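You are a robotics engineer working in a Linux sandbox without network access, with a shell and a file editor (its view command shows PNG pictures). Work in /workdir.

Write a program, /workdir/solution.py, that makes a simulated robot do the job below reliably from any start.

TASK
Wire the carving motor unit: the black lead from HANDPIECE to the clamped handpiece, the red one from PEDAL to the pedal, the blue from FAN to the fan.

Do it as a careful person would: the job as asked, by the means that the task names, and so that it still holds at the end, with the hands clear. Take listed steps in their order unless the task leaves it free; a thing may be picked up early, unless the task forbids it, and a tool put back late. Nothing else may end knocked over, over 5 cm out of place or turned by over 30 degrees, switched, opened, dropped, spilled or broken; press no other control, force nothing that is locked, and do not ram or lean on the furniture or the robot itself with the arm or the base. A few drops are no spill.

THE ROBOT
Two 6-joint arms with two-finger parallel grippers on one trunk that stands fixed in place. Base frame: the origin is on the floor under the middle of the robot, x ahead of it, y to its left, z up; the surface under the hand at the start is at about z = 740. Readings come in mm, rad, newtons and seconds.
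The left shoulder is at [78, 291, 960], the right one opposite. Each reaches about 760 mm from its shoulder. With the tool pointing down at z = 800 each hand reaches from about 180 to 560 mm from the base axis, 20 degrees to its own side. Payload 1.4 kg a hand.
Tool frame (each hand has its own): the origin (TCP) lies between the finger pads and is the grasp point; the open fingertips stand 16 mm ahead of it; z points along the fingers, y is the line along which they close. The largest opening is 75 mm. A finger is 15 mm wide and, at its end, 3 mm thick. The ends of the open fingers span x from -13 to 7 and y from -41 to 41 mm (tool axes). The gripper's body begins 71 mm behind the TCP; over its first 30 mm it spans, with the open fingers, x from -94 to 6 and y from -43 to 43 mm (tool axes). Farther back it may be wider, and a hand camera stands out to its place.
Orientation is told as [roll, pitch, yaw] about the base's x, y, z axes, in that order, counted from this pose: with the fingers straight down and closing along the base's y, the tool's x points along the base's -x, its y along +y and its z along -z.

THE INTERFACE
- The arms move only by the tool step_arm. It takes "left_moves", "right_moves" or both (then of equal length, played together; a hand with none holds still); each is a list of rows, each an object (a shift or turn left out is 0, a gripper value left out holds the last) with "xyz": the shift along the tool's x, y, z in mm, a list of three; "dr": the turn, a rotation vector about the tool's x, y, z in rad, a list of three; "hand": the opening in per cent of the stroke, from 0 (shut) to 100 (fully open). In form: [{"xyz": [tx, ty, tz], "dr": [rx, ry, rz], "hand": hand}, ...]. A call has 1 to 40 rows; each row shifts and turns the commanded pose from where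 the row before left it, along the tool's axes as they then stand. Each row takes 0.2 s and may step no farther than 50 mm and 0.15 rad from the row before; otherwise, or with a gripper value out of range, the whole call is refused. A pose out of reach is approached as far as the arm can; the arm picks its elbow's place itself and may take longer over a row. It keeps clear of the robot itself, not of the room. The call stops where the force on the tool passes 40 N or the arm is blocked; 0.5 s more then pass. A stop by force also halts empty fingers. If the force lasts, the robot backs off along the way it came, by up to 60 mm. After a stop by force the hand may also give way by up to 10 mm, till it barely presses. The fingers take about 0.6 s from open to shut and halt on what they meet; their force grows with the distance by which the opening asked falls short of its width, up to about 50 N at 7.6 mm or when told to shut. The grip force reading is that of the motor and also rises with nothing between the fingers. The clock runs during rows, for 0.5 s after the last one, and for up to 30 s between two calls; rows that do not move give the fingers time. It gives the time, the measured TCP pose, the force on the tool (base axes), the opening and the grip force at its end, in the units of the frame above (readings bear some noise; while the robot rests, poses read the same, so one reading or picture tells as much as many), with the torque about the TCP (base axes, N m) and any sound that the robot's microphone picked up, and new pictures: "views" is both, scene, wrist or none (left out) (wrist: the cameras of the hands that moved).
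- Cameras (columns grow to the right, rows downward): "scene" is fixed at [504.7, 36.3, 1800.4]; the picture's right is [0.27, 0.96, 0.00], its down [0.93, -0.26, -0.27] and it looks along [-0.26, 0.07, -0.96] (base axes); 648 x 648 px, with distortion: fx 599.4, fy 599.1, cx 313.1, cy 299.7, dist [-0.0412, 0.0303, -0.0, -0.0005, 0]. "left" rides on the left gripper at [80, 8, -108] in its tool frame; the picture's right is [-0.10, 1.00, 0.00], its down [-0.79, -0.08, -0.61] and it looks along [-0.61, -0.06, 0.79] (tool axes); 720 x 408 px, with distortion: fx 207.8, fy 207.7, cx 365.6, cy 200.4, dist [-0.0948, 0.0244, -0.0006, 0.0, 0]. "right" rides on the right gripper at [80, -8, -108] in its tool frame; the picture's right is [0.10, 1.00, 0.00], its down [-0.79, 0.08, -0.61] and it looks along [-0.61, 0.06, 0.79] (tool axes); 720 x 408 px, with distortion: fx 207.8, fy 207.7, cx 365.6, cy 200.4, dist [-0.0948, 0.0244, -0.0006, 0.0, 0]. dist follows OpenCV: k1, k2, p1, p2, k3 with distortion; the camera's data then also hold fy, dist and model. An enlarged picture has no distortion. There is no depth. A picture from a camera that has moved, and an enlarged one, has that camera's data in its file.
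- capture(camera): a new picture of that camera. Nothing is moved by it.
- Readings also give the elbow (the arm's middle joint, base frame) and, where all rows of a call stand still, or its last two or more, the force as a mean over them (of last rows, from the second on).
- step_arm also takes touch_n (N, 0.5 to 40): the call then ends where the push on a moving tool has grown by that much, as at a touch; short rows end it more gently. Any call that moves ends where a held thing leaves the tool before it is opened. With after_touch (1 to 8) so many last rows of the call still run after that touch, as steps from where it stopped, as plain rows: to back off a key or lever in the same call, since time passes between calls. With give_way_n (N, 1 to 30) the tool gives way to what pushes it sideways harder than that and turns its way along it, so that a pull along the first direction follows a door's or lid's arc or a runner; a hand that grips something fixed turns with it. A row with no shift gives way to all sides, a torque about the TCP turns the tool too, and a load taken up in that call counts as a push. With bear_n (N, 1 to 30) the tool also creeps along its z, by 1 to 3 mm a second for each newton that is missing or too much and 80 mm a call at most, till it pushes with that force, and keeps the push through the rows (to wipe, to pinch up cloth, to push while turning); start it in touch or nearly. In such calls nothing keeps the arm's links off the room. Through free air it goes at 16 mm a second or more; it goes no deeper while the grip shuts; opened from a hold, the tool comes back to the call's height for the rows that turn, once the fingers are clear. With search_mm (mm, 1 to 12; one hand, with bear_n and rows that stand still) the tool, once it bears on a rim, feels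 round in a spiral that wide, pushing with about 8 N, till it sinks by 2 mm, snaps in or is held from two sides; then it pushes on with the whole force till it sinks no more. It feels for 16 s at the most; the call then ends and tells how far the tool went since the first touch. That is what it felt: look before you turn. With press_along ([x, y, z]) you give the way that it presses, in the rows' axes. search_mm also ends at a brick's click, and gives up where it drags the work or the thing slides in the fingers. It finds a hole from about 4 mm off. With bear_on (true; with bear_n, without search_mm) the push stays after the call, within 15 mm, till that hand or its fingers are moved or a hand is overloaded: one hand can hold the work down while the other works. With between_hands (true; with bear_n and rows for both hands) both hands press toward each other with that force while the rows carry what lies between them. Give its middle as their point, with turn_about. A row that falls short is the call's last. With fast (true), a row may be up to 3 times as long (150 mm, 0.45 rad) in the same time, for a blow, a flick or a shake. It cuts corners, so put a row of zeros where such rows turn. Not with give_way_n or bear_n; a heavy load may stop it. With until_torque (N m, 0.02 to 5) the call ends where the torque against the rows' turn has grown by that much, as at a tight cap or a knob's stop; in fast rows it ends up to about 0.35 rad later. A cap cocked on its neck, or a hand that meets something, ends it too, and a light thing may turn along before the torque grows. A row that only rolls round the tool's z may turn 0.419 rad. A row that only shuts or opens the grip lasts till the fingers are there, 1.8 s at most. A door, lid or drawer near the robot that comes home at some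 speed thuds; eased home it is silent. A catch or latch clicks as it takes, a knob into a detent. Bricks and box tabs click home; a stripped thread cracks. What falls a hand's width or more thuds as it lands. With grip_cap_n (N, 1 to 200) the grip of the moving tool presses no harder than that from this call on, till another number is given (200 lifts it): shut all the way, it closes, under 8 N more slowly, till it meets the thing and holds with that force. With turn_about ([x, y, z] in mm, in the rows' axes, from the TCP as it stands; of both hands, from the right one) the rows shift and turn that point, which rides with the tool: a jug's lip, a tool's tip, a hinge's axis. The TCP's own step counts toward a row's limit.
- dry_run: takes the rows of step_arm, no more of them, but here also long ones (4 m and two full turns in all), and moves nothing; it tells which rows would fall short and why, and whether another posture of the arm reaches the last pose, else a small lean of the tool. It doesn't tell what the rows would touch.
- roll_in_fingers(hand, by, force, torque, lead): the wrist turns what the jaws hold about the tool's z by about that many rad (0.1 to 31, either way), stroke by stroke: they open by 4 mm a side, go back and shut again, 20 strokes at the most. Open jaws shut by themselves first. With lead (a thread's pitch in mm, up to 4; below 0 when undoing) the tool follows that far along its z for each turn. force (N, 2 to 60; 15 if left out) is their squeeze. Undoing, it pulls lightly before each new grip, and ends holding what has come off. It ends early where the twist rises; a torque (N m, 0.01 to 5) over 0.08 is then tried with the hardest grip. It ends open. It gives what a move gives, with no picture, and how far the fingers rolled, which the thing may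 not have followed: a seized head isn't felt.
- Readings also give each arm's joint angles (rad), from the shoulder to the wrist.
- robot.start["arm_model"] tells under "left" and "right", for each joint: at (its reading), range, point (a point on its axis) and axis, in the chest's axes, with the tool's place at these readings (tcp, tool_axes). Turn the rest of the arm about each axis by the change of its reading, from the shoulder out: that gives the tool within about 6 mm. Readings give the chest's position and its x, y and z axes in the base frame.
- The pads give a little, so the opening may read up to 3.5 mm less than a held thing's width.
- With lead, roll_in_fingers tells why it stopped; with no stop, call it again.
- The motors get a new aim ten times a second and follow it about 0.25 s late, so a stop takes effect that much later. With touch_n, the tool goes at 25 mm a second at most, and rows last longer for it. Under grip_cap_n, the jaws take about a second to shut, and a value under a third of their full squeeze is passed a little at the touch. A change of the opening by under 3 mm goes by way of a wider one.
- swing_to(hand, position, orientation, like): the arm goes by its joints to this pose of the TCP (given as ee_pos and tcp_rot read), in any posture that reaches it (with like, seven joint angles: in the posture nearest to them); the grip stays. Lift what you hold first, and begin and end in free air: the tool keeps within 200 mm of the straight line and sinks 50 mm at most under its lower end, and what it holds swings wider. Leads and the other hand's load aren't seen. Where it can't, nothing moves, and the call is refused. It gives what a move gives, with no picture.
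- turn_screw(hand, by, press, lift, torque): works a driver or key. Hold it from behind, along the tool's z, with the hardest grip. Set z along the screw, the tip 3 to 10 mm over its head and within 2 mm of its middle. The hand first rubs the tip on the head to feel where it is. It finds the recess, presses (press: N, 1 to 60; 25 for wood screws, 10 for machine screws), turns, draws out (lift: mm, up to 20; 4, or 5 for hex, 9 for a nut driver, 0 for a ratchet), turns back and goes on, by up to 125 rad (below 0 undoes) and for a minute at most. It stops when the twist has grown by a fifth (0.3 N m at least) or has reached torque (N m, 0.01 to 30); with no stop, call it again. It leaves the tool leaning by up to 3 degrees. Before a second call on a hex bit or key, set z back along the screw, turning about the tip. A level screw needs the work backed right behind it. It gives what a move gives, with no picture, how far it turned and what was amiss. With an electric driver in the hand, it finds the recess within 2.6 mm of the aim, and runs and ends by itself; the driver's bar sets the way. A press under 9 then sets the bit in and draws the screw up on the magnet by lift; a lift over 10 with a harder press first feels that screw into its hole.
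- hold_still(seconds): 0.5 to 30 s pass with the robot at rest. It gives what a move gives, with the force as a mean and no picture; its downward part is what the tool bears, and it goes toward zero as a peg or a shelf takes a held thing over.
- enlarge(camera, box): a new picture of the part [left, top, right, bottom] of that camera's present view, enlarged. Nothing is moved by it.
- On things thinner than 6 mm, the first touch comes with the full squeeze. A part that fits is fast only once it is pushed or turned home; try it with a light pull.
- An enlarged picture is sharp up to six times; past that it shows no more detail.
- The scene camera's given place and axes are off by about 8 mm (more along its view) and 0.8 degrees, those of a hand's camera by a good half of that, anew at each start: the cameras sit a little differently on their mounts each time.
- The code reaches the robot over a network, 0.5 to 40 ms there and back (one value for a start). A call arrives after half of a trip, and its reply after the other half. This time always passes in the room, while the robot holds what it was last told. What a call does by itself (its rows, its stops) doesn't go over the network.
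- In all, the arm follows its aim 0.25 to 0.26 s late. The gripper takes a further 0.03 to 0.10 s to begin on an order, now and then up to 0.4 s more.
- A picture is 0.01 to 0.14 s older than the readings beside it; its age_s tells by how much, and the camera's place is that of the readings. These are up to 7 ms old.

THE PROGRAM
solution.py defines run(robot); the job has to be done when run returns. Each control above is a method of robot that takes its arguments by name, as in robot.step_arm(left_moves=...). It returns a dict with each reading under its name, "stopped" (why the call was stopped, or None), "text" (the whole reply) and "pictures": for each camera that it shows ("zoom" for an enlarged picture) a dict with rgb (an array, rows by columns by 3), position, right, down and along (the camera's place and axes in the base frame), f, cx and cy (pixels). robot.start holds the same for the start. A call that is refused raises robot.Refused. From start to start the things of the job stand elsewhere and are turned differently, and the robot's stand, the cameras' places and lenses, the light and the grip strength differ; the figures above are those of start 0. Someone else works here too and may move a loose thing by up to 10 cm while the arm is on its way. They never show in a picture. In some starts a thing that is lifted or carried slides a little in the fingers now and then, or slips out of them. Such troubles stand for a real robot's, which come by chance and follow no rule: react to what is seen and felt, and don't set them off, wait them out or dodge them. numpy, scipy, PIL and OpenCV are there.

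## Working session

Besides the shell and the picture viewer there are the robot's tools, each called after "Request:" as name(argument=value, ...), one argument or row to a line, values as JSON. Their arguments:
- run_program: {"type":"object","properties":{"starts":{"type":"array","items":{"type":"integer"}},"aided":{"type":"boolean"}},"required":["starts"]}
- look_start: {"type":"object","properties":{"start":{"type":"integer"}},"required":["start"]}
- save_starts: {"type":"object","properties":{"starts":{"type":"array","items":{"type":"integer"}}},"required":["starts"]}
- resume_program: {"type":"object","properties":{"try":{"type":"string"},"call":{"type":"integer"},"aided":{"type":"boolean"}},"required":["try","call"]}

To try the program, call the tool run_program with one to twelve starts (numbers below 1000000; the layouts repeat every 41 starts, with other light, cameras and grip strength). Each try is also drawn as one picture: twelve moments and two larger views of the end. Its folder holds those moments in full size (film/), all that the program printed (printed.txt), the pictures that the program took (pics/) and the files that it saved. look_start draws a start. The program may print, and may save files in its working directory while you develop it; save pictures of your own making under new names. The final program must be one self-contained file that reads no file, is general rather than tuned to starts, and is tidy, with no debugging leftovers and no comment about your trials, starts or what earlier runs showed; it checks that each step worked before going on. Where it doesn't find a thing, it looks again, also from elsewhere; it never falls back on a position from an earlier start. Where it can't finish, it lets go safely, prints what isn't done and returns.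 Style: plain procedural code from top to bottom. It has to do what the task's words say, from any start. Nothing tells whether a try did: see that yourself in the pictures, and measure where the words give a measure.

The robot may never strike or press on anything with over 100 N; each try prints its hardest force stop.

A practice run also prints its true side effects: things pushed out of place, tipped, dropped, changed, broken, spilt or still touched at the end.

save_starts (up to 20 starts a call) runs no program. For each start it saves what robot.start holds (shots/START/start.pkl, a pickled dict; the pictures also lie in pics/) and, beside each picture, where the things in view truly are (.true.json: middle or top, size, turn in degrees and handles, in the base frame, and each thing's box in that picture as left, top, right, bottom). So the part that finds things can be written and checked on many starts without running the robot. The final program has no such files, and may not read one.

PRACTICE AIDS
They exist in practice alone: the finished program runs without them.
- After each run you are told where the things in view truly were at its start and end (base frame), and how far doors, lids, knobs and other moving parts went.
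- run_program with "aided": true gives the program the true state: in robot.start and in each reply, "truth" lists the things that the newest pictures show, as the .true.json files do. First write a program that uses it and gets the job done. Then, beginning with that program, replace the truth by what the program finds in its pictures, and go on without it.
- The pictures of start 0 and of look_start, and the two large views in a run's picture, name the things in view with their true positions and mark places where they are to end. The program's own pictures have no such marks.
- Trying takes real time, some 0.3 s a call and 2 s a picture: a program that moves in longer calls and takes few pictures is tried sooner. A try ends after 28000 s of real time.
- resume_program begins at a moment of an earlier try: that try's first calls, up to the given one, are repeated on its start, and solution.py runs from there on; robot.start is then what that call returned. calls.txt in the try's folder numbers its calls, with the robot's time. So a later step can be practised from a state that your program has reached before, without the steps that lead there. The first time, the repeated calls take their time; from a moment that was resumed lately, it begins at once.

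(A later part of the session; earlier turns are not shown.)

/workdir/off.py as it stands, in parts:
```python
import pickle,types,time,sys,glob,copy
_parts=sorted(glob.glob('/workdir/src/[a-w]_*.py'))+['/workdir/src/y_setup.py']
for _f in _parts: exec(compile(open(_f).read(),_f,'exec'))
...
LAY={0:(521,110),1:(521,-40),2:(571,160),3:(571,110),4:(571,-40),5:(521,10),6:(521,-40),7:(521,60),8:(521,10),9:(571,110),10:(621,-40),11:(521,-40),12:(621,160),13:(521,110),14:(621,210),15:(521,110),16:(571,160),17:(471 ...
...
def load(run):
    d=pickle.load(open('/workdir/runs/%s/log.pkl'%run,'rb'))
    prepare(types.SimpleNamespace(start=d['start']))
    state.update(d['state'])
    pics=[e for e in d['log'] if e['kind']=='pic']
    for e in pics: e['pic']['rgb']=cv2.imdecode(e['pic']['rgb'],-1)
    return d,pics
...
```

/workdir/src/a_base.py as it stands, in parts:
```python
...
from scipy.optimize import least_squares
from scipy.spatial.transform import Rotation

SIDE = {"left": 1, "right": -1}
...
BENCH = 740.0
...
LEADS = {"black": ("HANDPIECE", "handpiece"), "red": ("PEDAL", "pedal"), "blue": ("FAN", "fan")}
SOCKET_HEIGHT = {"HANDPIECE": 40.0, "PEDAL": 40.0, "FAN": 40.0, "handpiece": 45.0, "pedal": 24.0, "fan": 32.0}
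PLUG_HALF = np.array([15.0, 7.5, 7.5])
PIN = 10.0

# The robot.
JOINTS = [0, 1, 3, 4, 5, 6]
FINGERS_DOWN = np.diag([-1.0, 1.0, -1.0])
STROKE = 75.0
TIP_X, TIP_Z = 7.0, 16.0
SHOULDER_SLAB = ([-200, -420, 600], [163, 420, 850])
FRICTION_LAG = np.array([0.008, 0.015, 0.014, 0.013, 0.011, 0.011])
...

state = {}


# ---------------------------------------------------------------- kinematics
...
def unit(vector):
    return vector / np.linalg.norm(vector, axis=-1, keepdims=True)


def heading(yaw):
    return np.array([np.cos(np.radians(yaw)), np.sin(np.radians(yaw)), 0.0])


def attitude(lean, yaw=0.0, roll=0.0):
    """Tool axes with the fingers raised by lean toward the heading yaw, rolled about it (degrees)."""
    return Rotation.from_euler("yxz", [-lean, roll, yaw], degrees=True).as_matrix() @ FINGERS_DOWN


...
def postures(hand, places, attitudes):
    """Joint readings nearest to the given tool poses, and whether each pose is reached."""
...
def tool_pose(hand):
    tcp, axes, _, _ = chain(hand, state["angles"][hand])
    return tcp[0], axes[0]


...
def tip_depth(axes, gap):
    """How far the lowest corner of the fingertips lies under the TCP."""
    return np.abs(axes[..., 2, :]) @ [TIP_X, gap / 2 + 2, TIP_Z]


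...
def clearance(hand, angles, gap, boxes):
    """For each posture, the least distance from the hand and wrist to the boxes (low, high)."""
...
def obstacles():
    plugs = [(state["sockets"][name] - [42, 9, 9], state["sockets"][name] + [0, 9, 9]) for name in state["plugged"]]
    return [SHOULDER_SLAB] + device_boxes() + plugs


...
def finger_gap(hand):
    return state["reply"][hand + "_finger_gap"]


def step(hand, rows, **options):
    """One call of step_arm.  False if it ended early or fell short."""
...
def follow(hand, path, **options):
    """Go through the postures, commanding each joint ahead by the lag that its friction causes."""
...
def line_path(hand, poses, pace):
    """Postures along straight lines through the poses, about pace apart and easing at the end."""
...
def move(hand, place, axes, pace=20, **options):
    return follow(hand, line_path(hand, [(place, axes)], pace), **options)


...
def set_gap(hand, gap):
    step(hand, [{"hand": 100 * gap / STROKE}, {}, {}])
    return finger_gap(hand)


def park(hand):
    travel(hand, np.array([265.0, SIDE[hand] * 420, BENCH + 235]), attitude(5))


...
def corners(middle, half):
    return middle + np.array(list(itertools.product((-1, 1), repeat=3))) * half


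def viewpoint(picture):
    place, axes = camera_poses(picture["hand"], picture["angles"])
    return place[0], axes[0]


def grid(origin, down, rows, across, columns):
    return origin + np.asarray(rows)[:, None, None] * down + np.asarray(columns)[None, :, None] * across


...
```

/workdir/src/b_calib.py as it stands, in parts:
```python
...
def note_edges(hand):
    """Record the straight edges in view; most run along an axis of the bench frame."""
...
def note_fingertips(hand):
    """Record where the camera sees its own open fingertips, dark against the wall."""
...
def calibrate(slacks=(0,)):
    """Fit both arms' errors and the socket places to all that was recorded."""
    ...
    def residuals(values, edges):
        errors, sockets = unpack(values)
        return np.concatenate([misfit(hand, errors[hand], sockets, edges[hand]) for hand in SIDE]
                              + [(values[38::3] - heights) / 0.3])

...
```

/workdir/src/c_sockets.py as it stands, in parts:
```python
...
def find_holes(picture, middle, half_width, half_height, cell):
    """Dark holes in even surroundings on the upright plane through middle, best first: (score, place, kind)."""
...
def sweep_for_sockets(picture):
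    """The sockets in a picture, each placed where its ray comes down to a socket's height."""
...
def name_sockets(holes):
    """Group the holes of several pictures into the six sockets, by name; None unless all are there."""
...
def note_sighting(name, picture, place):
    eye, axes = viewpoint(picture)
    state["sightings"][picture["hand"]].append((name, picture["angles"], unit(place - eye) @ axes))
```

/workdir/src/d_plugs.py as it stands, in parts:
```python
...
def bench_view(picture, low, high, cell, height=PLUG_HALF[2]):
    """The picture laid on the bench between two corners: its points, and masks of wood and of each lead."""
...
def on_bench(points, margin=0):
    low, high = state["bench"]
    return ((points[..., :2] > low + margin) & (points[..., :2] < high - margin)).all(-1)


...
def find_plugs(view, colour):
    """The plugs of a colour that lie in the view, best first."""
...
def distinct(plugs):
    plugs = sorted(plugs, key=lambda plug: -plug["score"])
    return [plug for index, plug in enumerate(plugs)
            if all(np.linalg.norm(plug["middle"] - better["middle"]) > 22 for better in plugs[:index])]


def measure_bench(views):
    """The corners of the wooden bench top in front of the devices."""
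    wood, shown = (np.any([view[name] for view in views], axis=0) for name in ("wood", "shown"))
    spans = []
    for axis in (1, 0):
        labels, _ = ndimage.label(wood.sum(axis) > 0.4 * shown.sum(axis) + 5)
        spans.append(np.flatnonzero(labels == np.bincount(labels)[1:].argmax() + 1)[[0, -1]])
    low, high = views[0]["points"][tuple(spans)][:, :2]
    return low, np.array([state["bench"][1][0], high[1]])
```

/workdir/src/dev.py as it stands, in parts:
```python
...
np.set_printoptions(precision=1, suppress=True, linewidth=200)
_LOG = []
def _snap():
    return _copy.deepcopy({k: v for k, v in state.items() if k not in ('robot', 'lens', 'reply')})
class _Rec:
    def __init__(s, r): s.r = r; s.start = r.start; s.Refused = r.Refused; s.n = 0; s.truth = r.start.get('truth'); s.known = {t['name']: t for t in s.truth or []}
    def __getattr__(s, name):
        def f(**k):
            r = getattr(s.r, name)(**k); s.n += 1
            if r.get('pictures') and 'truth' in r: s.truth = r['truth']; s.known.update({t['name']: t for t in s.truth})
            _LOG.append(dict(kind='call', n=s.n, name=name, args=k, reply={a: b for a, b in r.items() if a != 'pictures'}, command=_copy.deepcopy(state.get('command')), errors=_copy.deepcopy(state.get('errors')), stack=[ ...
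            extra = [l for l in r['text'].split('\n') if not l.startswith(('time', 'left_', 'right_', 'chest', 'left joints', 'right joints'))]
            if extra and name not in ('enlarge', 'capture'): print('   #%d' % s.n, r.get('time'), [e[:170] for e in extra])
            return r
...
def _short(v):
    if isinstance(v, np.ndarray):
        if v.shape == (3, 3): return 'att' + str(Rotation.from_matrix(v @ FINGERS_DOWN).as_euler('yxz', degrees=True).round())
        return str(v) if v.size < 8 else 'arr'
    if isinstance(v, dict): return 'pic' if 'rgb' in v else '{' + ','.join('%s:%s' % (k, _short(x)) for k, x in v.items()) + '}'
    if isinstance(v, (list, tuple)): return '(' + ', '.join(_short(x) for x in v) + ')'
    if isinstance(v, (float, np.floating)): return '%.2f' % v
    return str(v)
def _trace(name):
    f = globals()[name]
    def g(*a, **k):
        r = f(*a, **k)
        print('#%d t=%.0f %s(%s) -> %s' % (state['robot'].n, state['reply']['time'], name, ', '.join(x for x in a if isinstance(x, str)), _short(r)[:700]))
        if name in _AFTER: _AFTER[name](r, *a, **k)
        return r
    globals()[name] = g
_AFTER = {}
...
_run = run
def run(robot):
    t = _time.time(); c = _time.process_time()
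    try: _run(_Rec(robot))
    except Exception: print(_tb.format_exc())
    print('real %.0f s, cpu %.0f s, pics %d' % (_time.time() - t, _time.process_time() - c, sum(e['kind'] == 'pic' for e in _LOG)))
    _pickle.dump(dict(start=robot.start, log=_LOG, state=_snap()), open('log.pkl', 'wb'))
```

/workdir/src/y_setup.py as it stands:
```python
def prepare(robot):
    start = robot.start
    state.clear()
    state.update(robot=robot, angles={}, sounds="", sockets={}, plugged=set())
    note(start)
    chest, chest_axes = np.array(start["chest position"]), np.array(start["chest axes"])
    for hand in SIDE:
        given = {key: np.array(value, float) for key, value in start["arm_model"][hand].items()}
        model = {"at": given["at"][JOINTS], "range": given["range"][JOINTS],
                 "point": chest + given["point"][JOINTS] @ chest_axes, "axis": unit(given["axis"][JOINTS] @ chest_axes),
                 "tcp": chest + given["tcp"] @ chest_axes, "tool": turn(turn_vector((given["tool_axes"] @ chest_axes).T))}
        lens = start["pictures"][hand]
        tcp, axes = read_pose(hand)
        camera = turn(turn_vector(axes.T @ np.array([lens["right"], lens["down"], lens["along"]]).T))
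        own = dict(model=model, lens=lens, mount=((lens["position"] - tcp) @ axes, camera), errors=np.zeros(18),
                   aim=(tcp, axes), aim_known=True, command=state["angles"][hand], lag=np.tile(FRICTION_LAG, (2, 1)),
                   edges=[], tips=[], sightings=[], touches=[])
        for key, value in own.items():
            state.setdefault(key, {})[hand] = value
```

View /workdir/tmp/m.png

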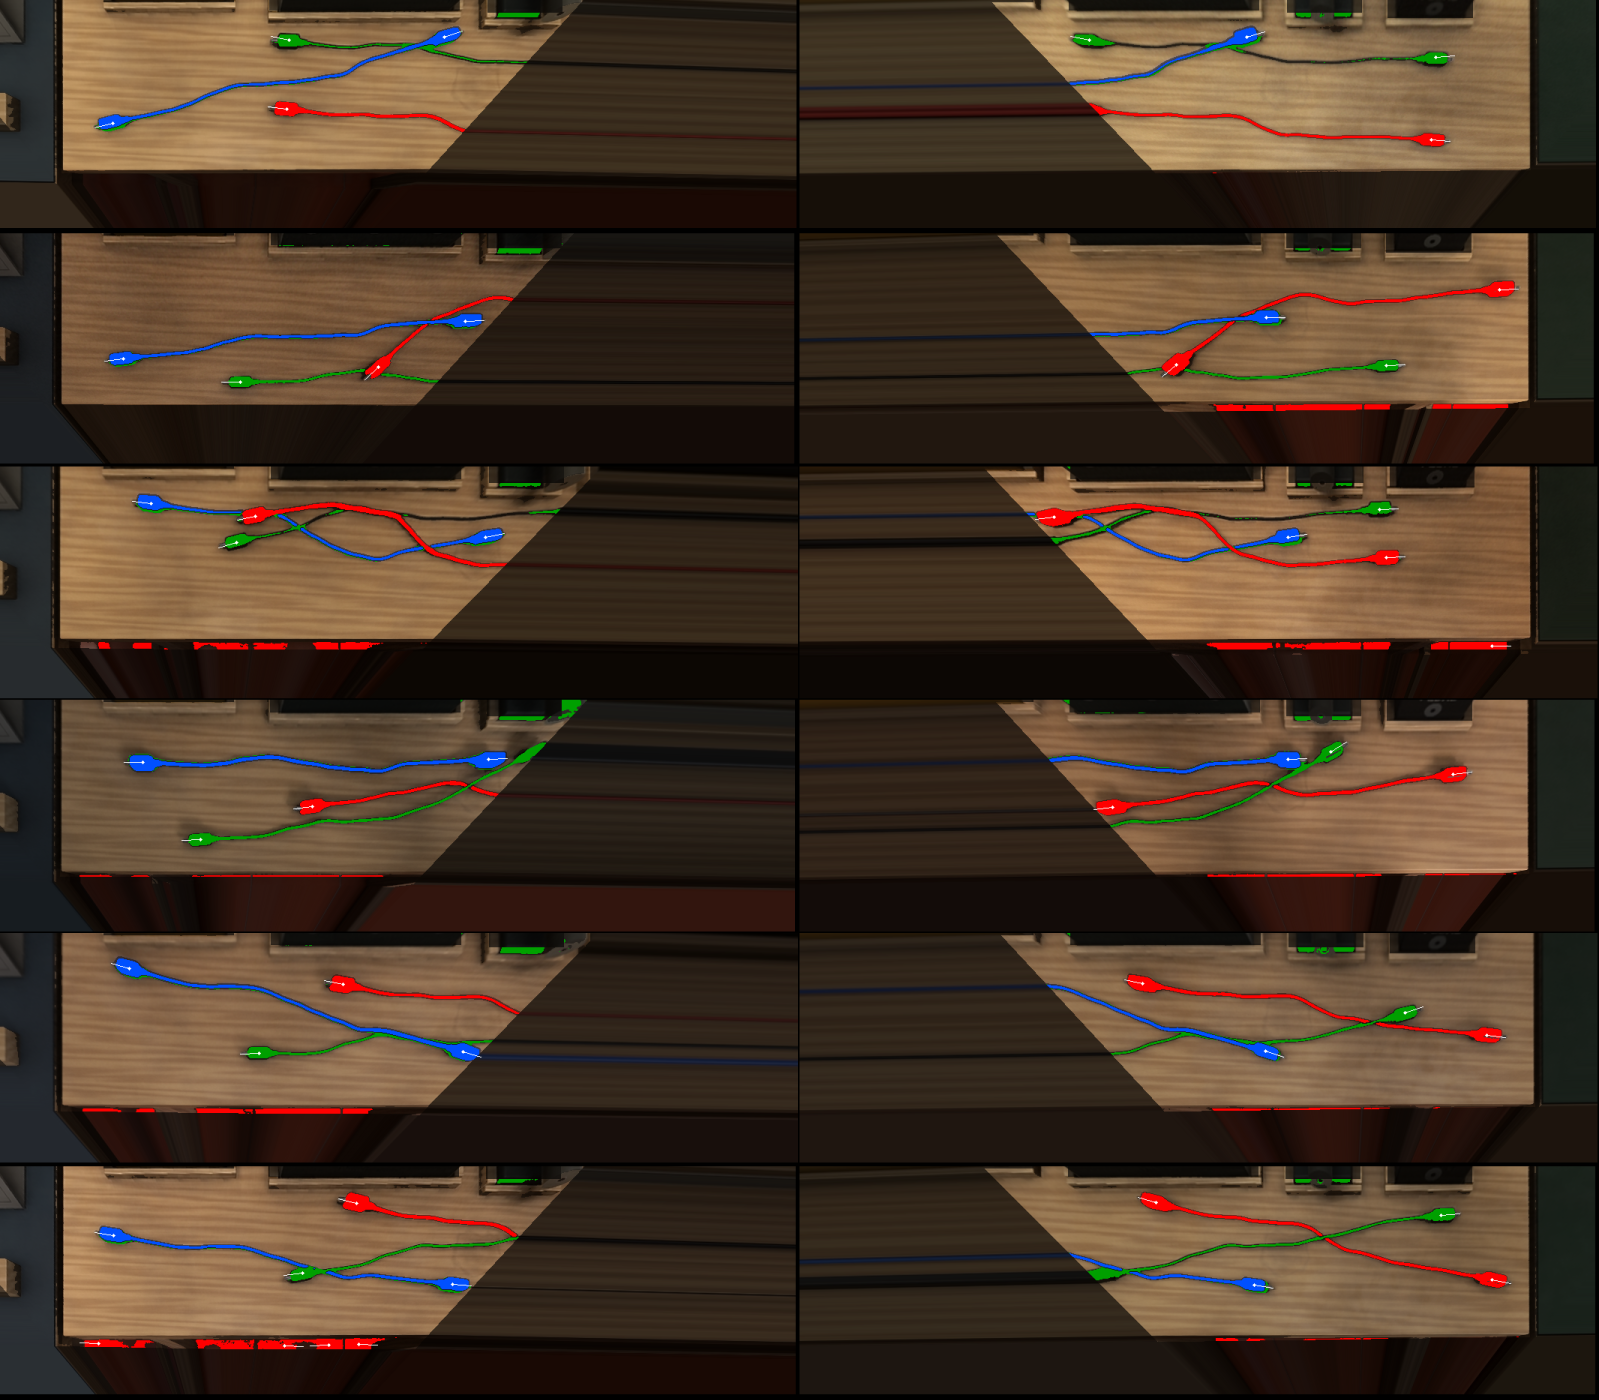

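```bash
cd /workdir && python - <<'E'
s=open('src/d_plugs.py').read()
a=s.index("def measure_bench")
s=s[:a]+'''def measure_bench(views):
    """The corners of the wooden bench top in front of the devices."""
    wood = np.any([view["wood"] for view in views], axis=0)
    spans = []
    for axis in (1, 0):
        counts = ndimage.median_filter(wood.sum(axis), 9)
        labels, _ = ndimage.label(counts > 0.4 * counts.max())
        spans.append(np.flatnonzero(labels == np.bincount(labels)[1:].argmax() + 1)[[0, -1]])
    low, high = views[0]["points"][tuple(spans)][:, :2]
    return low + 4, np.array([state["bench"][1][0], high[1] - 4])


def note_view(view):
    """Bring the map of the leads up to date where the view shows the bench; give the loose plugs in it."""
    plugs = []
    for colour in LEADS:
        old = state["map"][colour]
        cells = (old - view["points"][0, 0, :2]).T / view["cell"]
        hidden = ndimage.map_coordinates(view["shown"].astype(np.uint8), cells, order=0) == 0
        thin = np.s_[::round(2 / view["cell"]), ::round(2 / view["cell"])]
        state["map"][colour] = np.vstack([old[hidden], view["points"][thin][view[colour][thin]][:, :2]])
        plugs += find_plugs(view, colour)
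    seated = [state["sockets"][name] - 20 * X - view["eye"] for name in state["plugged"]]
    return [plug for plug in plugs
            if all(np.linalg.norm(np.cross(unit(plug["middle"] - view["eye"]), ray)) > 14 for ray in seated)]


def look_near(hand, middle, colour, reach=60):
    """Look closely at a spot of the bench; the plug of that colour nearest to it, or None."""
    picture = shoot(hand, corners(middle, [reach, reach, 0]))
    plugs = note_view(bench_view(picture, middle - 1.5 * reach, middle + 1.5 * reach, 0.5))
    plugs = [plug for plug in plugs if plug["colour"] == colour and np.linalg.norm(plug["middle"] - middle) < reach]
    return min(plugs, key=lambda plug: np.linalg.norm(plug["middle"] - middle) - 100 * plug["score"], default=None)


def map_bench(shift=(0, 0, 0)):
    """Look down on the bench with each hand: which sockets are still filled, and the loose plugs by colour."""
    sockets = np.array(list(state["sockets"].values()))
    low, high = sockets.min(0) - [260, 220, 0], sockets.max(0) + [0, 260, 0]
    pictures = []
    for hand, side in SIDE.items():
        middle = np.array([np.median(sockets[:, 0]) - 105, (low[1] + high[1]) / 2 + side * 200, BENCH])
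        travel(hand, middle + [-58, 0, 235] + shift, attitude(15, side * 5))
        pictures.append(shoot(hand, corners(middle, [120, 270, 0])))
        park(hand)
    if "bench" not in state:
        state["bench"] = low[:2] + [130, 220], high[:2] + [100, -260]
        state["bench"] = measure_bench([bench_view(picture, low, high, 1) for picture in pictures])
    for name, picture in itertools.product(sorted(state["plugged"]), pictures):
        if any(score > 5 for score, _, _ in find_holes(picture, state["sockets"][name], 8, 8, 0.5)):
            state["plugged"].discard(name)
    plugs = []
    for picture in pictures:
        view = bench_view(picture, low, high, 1)
        plugs += [dict(plug, score=plug["score"] - abs(plug["middle"][1] - view["eye"][1]) / 2000) for plug in note_view(view)]
    return {colour: distinct([plug for plug in plugs if plug["colour"] == colour])[:len(set(pair) - state["plugged"])]
            for colour, pair in LEADS.items()}


'''
open('src/d_plugs.py','w').write(s)
s=open('src/c_sockets.py').read()
s+='''def sight_socket(hand, name):
    """Look closely at a socket; where this hand sees it from its present posture, or None."""
    picture = shoot(hand, corners(state["sockets"][name], [0, 35, 35]))
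    holes = find_holes(picture, state["sockets"][name], 14, 14, 0.3)
    if not holes:
        return None
    note_sighting(name, picture, holes[0][1])
    calibrate()
    eye, axes = viewpoint(picture)
    ray = axes @ state["sightings"][hand][-1][2]
    return eye + ray * (state["sockets"][name][0] - eye[0]) / ray[0]


def survey_sockets(shift):
    """Look along the row of devices with each hand and place the six sockets; False if one isn't found."""
    pictures = []
    for hand, side in SIDE.items():
        for y in (30, 190, 350):
            travel(hand, np.array([312, side * y, BENCH + 170]) + shift, attitude(42), gap=OPEN)
            note_edges(hand)
            pictures.append(shoot(hand, corners([480, side * y, BENCH + 40], [110, 170, 30])))
        park(hand)
    state.update(sockets={}, sightings={hand: [] for hand in SIDE})
    calibrate((0.08, 0.05, 0.03, 0.015, 0.005, 0))
    named = name_sockets([hole for picture in pictures for hole in sweep_for_sockets(picture)])
    if named is None:
        return False
    for name, holes in named.items():
        state["sockets"][name] = holes[0][1]
        for _, place, _, picture in holes:
            note_sighting(name, picture, place)
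    calibrate((0, 0))
    return True


'''
open('src/c_sockets.py','w').write(s)
s=open('src/b_calib.py').read()
s+='''def look_round(hand):
    """Let the hand see its fingertips and the room's edges from several postures."""
    side = SIDE[hand]
    travel(hand, np.array([330, side * 130, BENCH + 240]), attitude(55), gap=STROKE)
    note_fingertips(hand)
    travel(hand, np.array([300, side * 80, BENCH + 170]), attitude(35, -side * 80), gap=OPEN)
    note_edges(hand)
    travel(hand, np.array([300, side * 380, BENCH + 190]), attitude(22, side * 65))
    note_edges(hand)
    park(hand)
    note_edges(hand)


def touch_bench(hand):
    """Feel the bench's height with the fingertips at a spot that is free of leads."""
    low, high = state["bench"]
    spots = grid(BENCH * Z, X, np.arange(low[0] + 30, high[0], 15), Y, np.arange(low[1] + 40, high[1] - 40, 20)).reshape(-1, 3)
    axes = attitude(25)
    places = spots - axes @ [TIP_X, 0, TIP_Z]
    merit = np.minimum(room_from_leads(spots), 35) - np.abs(spots[:, 1] - SIDE[hand] * 120) / 30
    merit[~usable(hand, places, np.tile(axes, (len(spots), 1, 1)), 15)] = -np.inf
    if np.isfinite(merit.max()):
        place = places[merit.argmax()]
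        travel(hand, place + 20 * Z, axes, gap=OPEN)
        for depth in (9, 15, 21):
            move(hand, place - depth * Z, axes, pace=6)
            if tool_pose(hand)[0][2] > place[2] - depth + 5:
                state["touches"][hand].append((state["angles"][hand], finger_gap(hand)))
                break
    park(hand)
    calibrate()


'''
open('src/b_calib.py','w').write(s)
s=open('src/a_base.py').read()
s=s.replace("from scipy.spatial.transform","from scipy.spatial import cKDTree\nfrom scipy.spatial.transform")
s=s.replace("STROKE = 75.0\n","STROKE = 75.0\nOPEN = 28.0\n")
s=s.replace('''    return Rotation.from_euler("yxz", [-lean, roll, yaw], degrees=True).as_matrix() @ FINGERS_DOWN''','''    angles = np.stack(np.broadcast_arrays(-lean, roll, yaw), -1)
    return Rotation.from_euler("yxz", angles, degrees=True).as_matrix() @ FINGERS_DOWN''')
s=s.replace('"HANDPIECE": 40.0, "PEDAL": 40.0, "FAN": 40.0, "handpiece": 45.0, "pedal": 24.0, "fan": 32.0','"HANDPIECE": 41.0, "PEDAL": 41.0, "FAN": 41.0, "handpiece": 46.0, "pedal": 25.0, "fan": 32.5')
open('src/a_base.py','w').write(s)
s=open('src/b_calib.py').read().replace("heights) / 0.3]","heights) / 1.0]")
open('src/b_calib.py','w').write(s)
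s=open('src/y_setup.py').read().replace("plugged=set())","plugged=set(), map={colour: np.zeros((0, 2)) for colour in LEADS})")
open('src/y_setup.py','w').write(s)
E
cat > src/e_plan.py <<'E'
# ---------------------------------------------------------------- planning

def room_from_leads(points, skip=None):
    """Distance on the bench from each point to the nearest lead, but for the one skipped."""
    mapped = np.vstack([[[9999, 9999]]] + [state["map"][colour] for colour in LEADS if colour != skip])
    return cKDTree(mapped).query(points[..., :2])[0]


def usable(hand, places, attitudes, margin, boxes=None):
    """Which of the tool poses the arm reaches with that much room round it."""
    angles, reached = postures(hand, places, attitudes)
    reached[reached] = clearance(hand, angles[reached], OPEN, boxes or obstacles()) > margin
    return reached


def grasp_poses(grasp, middles, yaws):
    """For plugs lying so: where the TCP grips each, where it first looks from, and the tool's axes."""
    frames = attitude(0, np.asarray(yaws) + grasp["flip"], grasp["roll"]) @ FINGERS_DOWN
    axes = frames @ attitude(grasp["lean"])
    forward, up = frames[..., 0], frames[..., 2]
    height = grasp["lift"] + tip_depth(axes, 2 * PLUG_HALF[1]) - PLUG_HALF[2]
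    places = middles - grasp["ahead"] * forward + up * (height / up[..., 2])[..., None]
    return places, places + 75 * up + max(0, 25 - 0.7 * grasp["lean"]) * forward, axes


def graspable(grasp, middles, yaws, margin=5):
    """Which of the plugs lying so can be gripped with that grasp."""
    places, overs, axes = grasp_poses(grasp, np.reshape(middles, (-1, 3)), np.atleast_1d(yaws))
    good = np.ones(len(places), bool)
    for share in (0, 1, 0.3, 0.6):
        if good.any():
            good[good] = usable(grasp["hand"], (places + share * (overs - places))[good], axes[good], margin)
    return good


def plugging_grasps(name):
    """The grasps with which a hand can press a plug home into the socket, best first."""
    socket, grasps = state["sockets"][name], []
    for hand in sorted(SIDE, key=lambda hand: -SIDE[hand] * socket[1]):
        for lean in (36, 44, 27, 48):
            for ahead in (11, 14, 17):
                grasp = {"hand": hand, "lean": lean, "ahead": ahead, "roll": 0, "flip": 0, "lift": 0}
                place, _, axes = grasp_poses(dict(grasp, lean=lean + NOSE_UP), socket - PLUG_HALF[0] * X, 0)
                if usable(hand, place + [[0, 0, 0], [-30, 0, 0], [-30, 0, 35]], [axes] * 3, 7).all():
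                    grasps.append(grasp)
                    break
    return grasps


def room_for_fingers(colour, middles, yaws):
    """Distance from the axis of each plug lying so to the other leads."""
    along = attitude(0, np.atleast_1d(yaws))[:, None, :, 0] * np.linspace(-16, 20, 7)[:, None]
    return room_from_leads(np.reshape(middles, (-1, 1, 3)) + along, colour).min(1)


def plan_plugging(plug, name):
    """A grasp that takes the plug from where it lies straight into the socket, or None."""
    if room_for_fingers(plug["colour"], plug["middle"], plug["yaw"])[0] < OPEN / 2 + 3:
        return None
    return next((grasp for grasp in plugging_grasps(name) if graspable(grasp, plug["middle"], plug["yaw"])[0]), None)


def shifting_grasps(plug):
    """The grasps that can lift the plug where it lies, with the fingertips above other leads: (cost, grasp)."""
    grasps = []
    for hand, lean, roll, flip in itertools.product(SIDE, (0, 15, 30, 45), (0, 12, -12, 24, -24), (0, 180)):
        def crowding(offset):
            pads = grid(plug["middle"] + offset * heading(plug["yaw"] + flip), heading(plug["yaw"]), [-6, 0, 6],
                        heading(plug["yaw"] + 90), [-8, 0, 8])
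            return abs(offset) + 6 * max(0, 5 - room_from_leads(pads, plug["colour"]).min())

        offset = min((0, -5, 5, -10, 10), key=crowding)
        grasp = {"hand": hand, "lean": lean, "ahead": 2 + lean / 10 - offset, "roll": roll, "flip": flip, "lift": 4 - abs(roll) / 8}
        grasps.append((crowding(offset) + 1.5 * abs(roll) + flip / 4 + abs(lean - 20) / 3, grasp))
    return sorted(grasps, key=lambda pair: pair[0])


def resting_spots(plug, name, anchor):
    """Where the plug might be laid down before its socket: middles, headings and costs."""
    socket, (low, _) = state["sockets"][name], state["bench"]
    side = np.sign(socket[1] - state["sockets"][partner(name)][1])
    spots = np.array(list(itertools.product(np.arange(socket[0] - 55, low[0] + 40, -15), socket[1] + np.arange(-100, 101, 20),
                                            [BENCH + PLUG_HALF[2]], side * np.array([0, 20, 40, 60, 80]))))
    spots = spots[on_bench(spots, 40)]
    middles, yaws = spots[:, :3], spots[:, 3]
    fits = np.zeros((2, len(spots)), bool)
    for grasp in plugging_grasps(name):
        for fit, spring in zip(fits, (0, 20)):
            if not fit.all():
                fit[~fit] = graspable(grasp, middles[~fit], yaws[~fit] + side * spring, 10)
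    costs = (60 * (~fits).sum(0) + 4 * np.maximum(0, 35 - room_for_fingers(plug["colour"], middles, yaws))
             + np.linalg.norm(middles - socket + 100 * X, axis=1) / 6 + np.abs(yaws - side * 45) / 4
             + 150 * np.array([bool(sockets_between(y, name, 45)) for y in middles[:, 1]]))
    if anchor is not None:
        costs += 5 * np.maximum(0, np.linalg.norm(middles - anchor, axis=1) - LEAD_REACH)
    return middles, yaws, costs


def plan_shift(plug, name, anchor):
    """How to lay the plug where it can be gripped for its socket: (grasp, middle, yaw), or None."""
    middles, yaws, costs = resting_spots(plug, name, anchor)
    best, least = None, np.inf
    for cost, grasp in shifting_grasps(plug):
        hopeful = np.flatnonzero(costs + cost < least)
        if len(hopeful) and graspable(grasp, plug["middle"], plug["yaw"])[0]:
            hopeful = hopeful[graspable(grasp, middles[hopeful], yaws[hopeful], 8)]
            if len(hopeful):
                spot = hopeful[costs[hopeful].argmin()]
                best, least = (grasp, middles[spot], yaws[spot]), cost + costs[spot]
    return best


def partner(name):
    return next(pair[1 - pair.index(name)] for pair in LEADS.values() if name in pair)


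def sockets_between(y, name, margin):
    """The sockets under whose leads a plug at y would be trapped, away from both sockets of its own lead."""
    own = [state["sockets"][end][1] for end in (name, partner(name))]
    return [other for other, place in state["sockets"].items()
            if y - margin < place[1] < min(own) or max(own) < place[1] < y + margin]


def assign_plugs(loose):
    """Which loose plug is to go into which free socket: the shortest ways in all."""
    assigned = {}
    for colour, pair in LEADS.items():
        free = [name for name in pair if name not in state["plugged"]]
        choices = [dict(zip(names, loose[colour])) for names in itertools.permutations(free, len(loose[colour]))]
        assigned.update(min(choices, key=lambda choice: sum(np.sum((plug["middle"] - state["sockets"][name]) ** 2)
                                                            for name, plug in choice.items())))
    return assigned


E
cat > src/f_handle.py <<'E'
# ---------------------------------------------------------------- handling

def holds_plug(hand):
    return abs(finger_gap(hand) - 2 * PLUG_HALF[1] + 0.5) < 2.5


def let_go(hand, rise):
    """Open the fingers and draw the hand away by rise."""
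    set_gap(hand, OPEN)
    place, axes = tool_pose(hand)
    move(hand, place + rise, axes, pace=15)


def pick(plug, grasp):
    """Grip the plug.  Gives its middle and direction in the tool frame, or None with the hand empty."""
    hand = grasp["hand"]
    for _ in range(3):
        _, over, axes = grasp_poses(grasp, plug["middle"], plug["yaw"])
        travel(hand, over, axes, gap=OPEN)
        expected, plug = plug, look_near(hand, plug["middle"], plug["colour"])
        if plug is None or not graspable(grasp, plug["middle"], plug["yaw"], 1)[0]:
            return None
        if np.linalg.norm(plug["middle"] - expected["middle"]) < 15 and heading(plug["yaw"]) @ heading(expected["yaw"]) > 0.96:
            break
    else:
        return None
    place, over, axes = grasp_poses(grasp, plug["middle"], plug["yaw"])
    move(hand, place + 0.3 * (over - place), axes, pace=15)
    move(hand, place - (0 if grasp["lift"] else 4) * Z, axes, pace=6, rest=3)
    set_gap(hand, 0)
    if not holds_plug(hand):
        let_go(hand, over - place)
        return None
    tcp, axes = tool_pose(hand)
    middle = plug["middle"].copy()
    if not grasp["lift"]:
        middle[2] = tcp[2] - tip_depth(axes, finger_gap(hand)) + PLUG_HALF[2]
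        state["touches"][hand].append((state["angles"][hand], finger_gap(hand)))
    move(hand, over, axes, pace=15)
    if not holds_plug(hand):
        move(hand, place + 8 * Z, axes, pace=15)
        let_go(hand, over - place)
        return None
    return (middle - tcp) @ axes * [1, 0, 1], unit(heading(plug["yaw"]) @ axes * [1, 0, 1])


def lay_down(grasp, colour, middle, yaw):
    """Lay the held plug on the bench and see how it has come to lie; None if it isn't there."""
    hand = grasp["hand"]
    place, over, axes = grasp_poses(grasp, middle, yaw)
    travel(hand, over, axes, pace=25)
    if holds_plug(hand):
        move(hand, place - Z, axes, pace=12)
        let_go(hand, over - place)
    return look_near(hand, middle, colour)


def line_up(hand, tip, target, axes):
    """Glide the pin's tip along the socket's axis to the target; gives how far beside it the tip ends."""
    offset = np.zeros(3)
    for _ in range(4):
        place = target + offset - axes @ tip
        follow(hand, line_path(hand, [(place - 16 * X, axes), (place, axes)], 6), rest=4)
        tcp, now = tool_pose(hand)
        miss = (tcp + now @ tip - target) * [0, 1, 1]
        if np.linalg.norm(miss) < 1.5:
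            break
        offset = np.clip(offset - 0.7 * miss, -6, 6)
    return miss


def press_home(hand, force, search):
    """Press the held plug along the socket's axis, feeling for the hole; True if it snapped in."""
    heard = len(state["sounds"])
    step(hand, [{}] * 10, bear_n=force, search_mm=search, press_along=(X @ state["aim"][hand][1]).tolist())
    return "snap" in state["sounds"][heard:].split("pop")[-1]


def plug_in(hand, name, grip):
    """Carry the held plug to the socket and press it in; True once it has snapped in and is let go."""
    middle, direction = grip
    tip = middle + (PLUG_HALF[0] + PIN) * direction
    axes = attitude(np.degrees(np.arctan2(direction[2], -direction[0])) + NOSE_UP)
    for aside in (0, 25, -25):
        travel(hand, state["sockets"][name] + [-20, aside, 35] - axes @ tip, axes, pace=25)
        socket = sight_socket(hand, name) if holds_plug(hand) else None
        if socket is not None or not holds_plug(hand):
            break
    for force, search in ((12, 5), (15, 8)):
        if socket is None or not holds_plug(hand):
            break
        line_up(hand, tip, socket - 5 * X, axes)
        if press_home(hand, force, search):
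            state["plugged"].add(name)
            let_go(hand, np.array([-15, 0, 60]))
            return True
        move(hand, socket - 20 * X - axes @ tip, axes, pace=8)
    return False


def anchor_of(name, assigned):
    """Where the other end of the socket's lead is, if that is known."""
    other = partner(name)
    return state["sockets"][other] - 40 * X if other in state["plugged"] else assigned.get(other, {}).get("middle")


def shift(plug, name, anchor):
    """Lay the plug before its socket; gives it as it then lies, or None."""
    plan = plan_shift(plug, name, anchor)
    if plan is None:
        return None
    grasp, middle, yaw = plan
    plug = lay_down(grasp, plug["colour"], middle, yaw) if pick(plug, grasp) else None
    park(grasp["hand"])
    return plug


def connect(plug, name, anchor):
    """Take the plug into the socket, laying it elsewhere first if it can't be gripped for that as it lies."""
    grasp = plan_plugging(plug, name)
    if grasp is None:
        plug = shift(plug, name, anchor)
        grasp = plug and plan_plugging(plug, name)
    if grasp is None:
        return
    hand, grip = grasp["hand"], pick(plug, grasp)
    if grip and not plug_in(hand, name, grip) and holds_plug(hand):
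        middles, yaws, costs = resting_spots(plug, name, anchor)
        spot = np.argmin(costs + 1000 * ~graspable(grasp, middles, yaws, 8))
        lay_down(grasp, plug["colour"], middles[spot], yaws[spot])
    park(hand)


E
cat > src/z_main.py <<'E'
def run(robot):
    prepare(robot)
    for hand in SIDE:
        park(hand)
    for hand in SIDE:
        look_round(hand)
    order = [name for pair in LEADS.values() for name in pair]
    if any(survey_sockets(np.array(offset)) for offset in VIEW_SHIFTS):
        map_bench()
        for hand in SIDE:
            touch_bench(hand)
        misses = 0
        for _ in range(ROUNDS):
            assigned = assign_plugs(map_bench(VIEW_SHIFTS[misses % len(VIEW_SHIFTS)]))
            free = [name for name in order if name not in state["plugged"]]
            if not free:
                break
            trapped = [name for name, plug in assigned.items() if free[0] in sockets_between(plug["middle"][1], name, 10)]
            if trapped:
                shift(assigned[trapped[-1]], trapped[-1], anchor_of(trapped[-1], assigned))
            elif free[0] in assigned:
                connect(assigned[free[0]], free[0], anchor_of(free[0], assigned))
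            else:
                misses += 1
    for name in order:
        if name not in state["plugged"]:
            print("Not done: no plug is in the socket", name)


E
python - <<'E'
s=open('/workdir/src/a_base.py').read()
s=s.replace("PIN = 10.0\n","PIN = 10.0\nLEAD_REACH = 370.0\n")
s=s.replace("\nstate = {}\n","""
# The way of working.
NOSE_UP = 2.0
VIEW_SHIFTS = [(0, 0, 0), (-20, 60, 0), (15, -60, 15)]
ROUNDS = 14

state = {}
""")
open('/workdir/src/a_base.py','w').write(s)
s=open('/workdir/src/dev.py').read()
s=s.replace("_LOG = []\n","_LOG = []\n_OUT = open('trace.txt', 'w')\ndef _say(*a): print(*a, file=_OUT, flush=True)\n")
s=s.replace("print('   #%d'","_say('   #%d'").replace("print('#%d t=","_say('#%d t=")
s=s.replace("    try: _run(_Rec(robot))\n    except Exception: print(_tb.format_exc())\n","    try: _run(_Rec(robot))\n    except Exception: print(_tb.format_exc()[-600:]); _say(_tb.format_exc())\n")
open('/workdir/src/dev.py','w').write(s)
E
cat > src/devtrace.py <<'E'
def _true(colour, near):
    L = [t for t in state['robot'].truth or [] if t['name'] == colour + ' plug']
    return min(L, key=lambda t: np.linalg.norm(np.array(t['centre']) - near)) if L else None
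def _after_look(r, hand, middle, colour, *a):
    t = _true(colour, middle)
    if t: _say('      true', t['centre'], t['tilt'], 'err', None if r is None else r['middle'] - t['centre'])
def _after_sight(r, hand, name):
    tcp, axes = tool_pose(hand)
    t = _true([c for c, p in LEADS.items() if name in p][0], tcp)
    _say('      socket', state['sockets'][name], 'tcp', tcp, 'true plug', t and (t['centre'], t['tilt']))
def _after_press(r, hand, *a):
    _say('      pose', _short(tool_pose(hand)), 'gap', finger_gap(hand), 'force', state['reply'][hand + '_contact_force'])
def _after_gap(r, hand, gap):
    tcp, axes = tool_pose(hand)
    _say('      pose', _short((tcp, axes)), 'tip z %.1f' % (tcp[2] - tip_depth(axes, 14) - BENCH))
_AFTER.update(look_near=_after_look, sight_socket=_after_sight, press_home=_after_press, set_gap=_after_gap)
for _n in 'survey_sockets map_bench touch_bench look_near sight_socket plan_plugging plan_shift pick line_up press_home set_gap'.split(): _trace(_n)
E
cat > build.sh <<'E'
cd /workdir; cat src/[a-w]_*.py src/y_setup.py src/z_main.py > solution.py
if [ "$1" != final ]; then cat src/dev.py >> solution.py; else python - <<'P'
s=open('/workdir/solution.py').read().rstrip()+'\n'; open('/workdir/solution.py','w').write(s)
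P
fi
E
sh build.sh
cat > t17.py <<'E'
exec(open('off.py').read())
for s in (0,5,8,10,12,17):
    d,pics=load('011_start%d'%s); state.update(pickle.load(open('tmp/state%d.pkl'%s,'rb')))
    tops=[e['pic'] for e in pics if e['by']=='run'][6:]
    travel=park=lambda *a,**k:None
    shoot=lambda hand,p:tops[hand=='right']
    A=assign_plugs(map_bench())
    print(s,np.array(state['bench']).ravel()-LAY[s]*2)
    for n in sum(LEADS.values(),()):
        t=time.time(); p=A[n]
        g=plan_plugging(p,n); sh=plan_shift(p,n,anchor_of(n,A))
        f=lambda g:g and '%s L%d a%d r%d f%d'%(g['hand'][0],g['lean'],g['ahead'],g['roll'],g['flip'])
        print('  ',n,p['middle'][:2].round(),p['yaw'],'direct',f(g),'| shift',sh and (f(sh[0]),(sh[1]-state['sockets'][n])[:2],int(sh[2]),f(plan_plugging(dict(p,middle=sh[1],yaw=sh[2]),n))),len(plugging_grasps(n)),'%.1fs'%(time.time()-t))
E
python t17.py
```

```text
0 [-274.9 -482.7   47.4  399.3]
   HANDPIECE [415. 211.] 78.0 direct None | shift ('l L15 a3 r-12 f0', array([-100., -100.]), 60, 'r L36 a17 r0 f0') 6 1.1s
   handpiece [ 392. -252.] -85.5 direct r L36 a11 r0 f0 | shift ('r L15 a3 r0 f0', array([-85.,   0.]), -40, 'r L36 a11 r0 f0') 8 1.0s
   PEDAL [323. 214.] 84.0 direct r L36 a17 r0 f0 | shift ('l L15 a3 r0 f0', array([-115.,    0.]), 40, 'l L36 a17 r0 f0') 6 1.1s
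   pedal [ 282. -246.] -94.5 direct None | shift ('r L15 a3 r0 f0', array([-115.,  100.]), -40, 'r L36 a11 r0 f0') 4 1.4s
   FAN [418.   1.] -75.0 direct None | shift ('l L15 a3 r12 f0', array([-55., 100.]), -40, 'l L36 a14 r0 f0') 5 1.0s
   fan [304. 446.] 103.5 direct None | shift ('l L30 a5 r0 f0', array([-85.,  20.]), 40, 'l L48 a14 r0 f0') 1 1.2s
5 [-282.9 -479.5   41.1  401.5]
   HANDPIECE [264. 178.] 90.0 direct r L36 a17 r0 f0 | shift ('r L30 a5 r0 f0', array([-70.,  20.]), 60, 'r L36 a17 r0 f0') 6 1.2s
   handpiece [ 286. -284.] -87.0 direct r L36 a11 r0 f0 | shift ('r L15 a3 r0 f0', array([-100.,   20.]), -40, 'r L36 a11 r0 f0') 6 1.2s
   PEDAL [287.  -4.] 130.5 direct None | shift ('r L15 a3 r0 f0', array([ -70., -100.]), 40, 'r L36 a17 r0 f0') 6 0.9s
   pedal [ 387. -435.] -87.0 direct r L36 a11 r0 f0 | shift ('r L15 a3 r0 f0', array([-100.,    0.]), -40, 'r L36 a11 r0 f0') 4 1.4s
   FAN [ 350. -124.] -90.0 direct None | shift ('l L30 a5 r0 f0', array([-70.,   0.]), -40, 'l L36 a14 r0 f0') 6 0.9s
   fan [295. 334.] 97.5 direct None | shift ('l L15 a3 r0 f0', array([-100.,    0.]), 40, 'l L48 a14 r0 f0') 1 1.2s
8 [-263.4 -483.1   62.7  401.9]
   HANDPIECE [383. 181.] 106.5 direct r L36 a17 r0 f0 | shift ('r L45 a6 r0 f0', array([-145.,   20.]), 60, 'r L36 a17 r0 f0') 6 1.2s
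   handpiece [ 427. -277.] -87.0 direct r L27 a11 r0 f0 | shift ('r L15 a3 r0 f0', array([-130.,   40.]), -60, 'r L36 a11 r0 f0') 5 1.4s
   PEDAL [418. 156.] 102.0 direct None | shift ('r L15 a3 r-12 f0', array([-145.,  -40.]), 40, 'r L36 a17 r0 f0') 6 0.9s
   pedal [ 363. -286.] -87.0 direct r L36 a11 r0 f0 | shift ('r L15 a3 r0 f0', array([-85., 100.]), -40, 'r L36 a11 r0 f0') 4 1.3s
   FAN [ 390. -155.] -81.0 direct None | shift ('r L15 a3 r0 f0', array([-115.,  -20.]), -40, 'l L36 a14 r0 f0') 6 0.9s
   fan [435. 295.] 82.5 direct None | shift ('l L15 a3 r-24 f0', array([-160.,  -40.]), 40, 'l L48 a14 r0 f0') 1 1.5s
10 [-276.9 -482.3   50.5  398.7]
   HANDPIECE [385. 178.] 93.0 direct r L36 a17 r0 f0 | shift ('r L30 a5 r0 f0', array([-160.,  -80.]), 40, 'r L36 a17 r0 f0') 6 0.9s
   handpiece [ 502. -263.] -58.5 direct None | shift ('r L45 a6 r12 f0', array([-130.,   80.]), -40, 'r L36 a11 r0 f0') 4 1.5s
   PEDAL [429.  29.] 97.5 direct r L36 a14 r0 f0 | shift ('r L15 a3 r0 f0', array([-160.,  -80.]), 40, 'r L36 a14 r0 f0') 5 1.0s
   pedal [ 472. -426.] -84.0 direct r L36 a11 r0 f0 | shift ('r L15 a3 r0 f0', array([-100.,   60.]), -40, 'r L36 a11 r0 f0') 4 1.2s
   FAN [ 492. -206.] -88.5 direct None | shift ('r L30 a5 r0 f0', array([-115.,   60.]), -20, 'l L36 a17 r0 f0') 6 0.9s
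   fan [488. 255.] 90.0 direct None | shift ('l L15 a3 r-12 f0', array([-130.,  -40.]), 40, 'l L48 a11 r0 f0') 1 1.3s
12 [-275.9 -483.3   52.4  404.7]
   HANDPIECE [413. 306.] 91.5 direct l L36 a14 r0 f0 | shift ('l L15 a3 r0 f0', array([-160.,   20.]), 40, 'l L36 a14 r0 f0') 3 1.3s
   handpiece [ 467. -156.] -72.0 direct None | shift ('r L15 a3 r0 f0', array([-115.,    0.]), -40, 'r L36 a11 r0 f0') 8 0.9s
   PEDAL [505. 194.] 79.5 direct l L36 a17 r0 f0 | shift ('l L30 a5 r0 f0', array([-70.,   0.]), 40, 'l L36 a17 r0 f0') 6 1.4s
   pedal [ 437. -265.] -96.0 direct r L27 a11 r0 f0 | shift ('r L15 a3 r0 f0', array([-145.,   40.]), -40, 'r L36 a11 r0 f0') 4 1.3s
   FAN [416.  30.] -108.0 direct None | shift ('l L15 a3 r0 f0', array([-100.,    0.]), -60, 'l L36 a14 r0 f0') 3 1.0s
   fan [526. 479.] 73.5 direct None | shift ('l L30 a-5 r-12 f0', array([-130.,    0.]), 40, 'l L48 a11 r0 f0') 1 1.2s
17 [-277.9 -478.7   45.7  401.3]
   HANDPIECE [274. 196.] 96.0 direct None | shift ('r L30 a-5 r0 f0', array([-100.,  -40.]), 80, 'r L36 a17 r0 f0') 6 1.1s
   handpiece [ 351. -256.] -85.5 direct None | shift ('r L15 a3 r0 f0', array([-115.,    0.]), -60, None) 0 0.5s
   PEDAL [367. 124.] 76.5 direct None | shift ('r L30 a5 r-12 f0', array([-55., -20.]), 60, 'r L36 a17 r0 f0') 6 1.2s
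   pedal [ 265. -324.] -100.5 direct r L27 a11 r0 f0 | shift ('r L15 a3 r0 f0', array([-100.,   20.]), -60, 'r L36 a11 r0 f0') 4 1.4s
   FAN [258.  -7.] -99.0 direct None | shift ('l L30 a5 r0 f0', array([-70.,   0.]), -40, 'l L36 a14 r0 f0') 6 1.1s
   fan [324. 448.] 81.0 direct None | shift ('l L45 a6 r0 f0', array([-55.,   0.]), 40, 'l L48 a14 r0 f0') 1 1.1s
```

```bash
cd /workdir && python - <<'E'
s=open('src/e_plan.py').read()
s=s.replace("(36, 44, 27, 48)","(36, 44, 27, 48, 18)")
s=s.replace("                    break\n    return grasps\n","                    break\n    return sorted(grasps, key=lambda grasp: grasp[\"ahead\"])\n")
open('src/e_plan.py','w').write(s)
E
sed -i 's/for s in (0,5,8,10,12,17)/for s in (17,)/' t17.py; python t17.py
cat >> src/devtrace.py <<'E'
def _verdict(robot):
    if not robot.truth: return
    exec([l for l in open('/workdir/off.py') if l.startswith('LAY')][0], globals())
    h = state['sockets']['HANDPIECE']; x0 = round((h[0] + 62.5 - 21) / 50) * 50 + 21; y0 = round((h[1] - 10) / 50) * 50 + 10
    T = dict(HANDPIECE=(x0-62.5,y0,780),PEDAL=(x0-62.5,y0-78,780),FAN=(x0-62.5,y0+78,780),handpiece=(x0-96.5,y0-210,785),pedal=(x0-72.5,y0-350,764),fan=(x0-47.5,y0+225,772))
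    d = {n: _true(c, T[n])['centre'] - np.array(T[n]) + [15, 0, 0] for c, p in LEADS.items() for n in p}
    _say('END', d); print('VERDICT', ' '.join(n + ('' if np.linalg.norm(v) < 4 else ':OUT') for n, v in d.items()))
E
sed -i 's/    try: _run(_Rec(robot))/    try: _run(_Rec(robot)); _verdict(state["robot"])/' src/dev.py; sh build.sh
```

```text
17 [-277.9 -478.7   45.7  401.3]
   HANDPIECE [274. 196.] 96.0 direct None | shift ('r L30 a-5 r0 f0', array([-100.,  -40.]), 80, 'r L44 a11 r0 f0') 6 1.2s
   handpiece [ 351. -256.] -85.5 direct r L18 a11 r0 f0 | shift ('r L15 a3 r0 f0', array([-100.,   20.]), -60, 'r L18 a11 r0 f0') 2 0.8s
   PEDAL [367. 124.] 76.5 direct None | shift ('r L30 a5 r-12 f0', array([-55., -20.]), 60, 'r L44 a11 r0 f0') 6 1.2s
   pedal [ 265. -324.] -100.5 direct r L27 a11 r0 f0 | shift ('r L15 a3 r0 f0', array([-100.,   20.]), -60, 'r L36 a11 r0 f0') 5 1.6s
   FAN [258.  -7.] -99.0 direct None | shift ('l L30 a5 r0 f0', array([-70.,   0.]), -40, 'l L44 a11 r0 f0') 6 1.2s
   fan [324. 448.] 81.0 direct None | shift ('l L45 a6 r0 f0', array([-55.,   0.]), 40, 'l L48 a14 r0 f0') 1 1.2s
```

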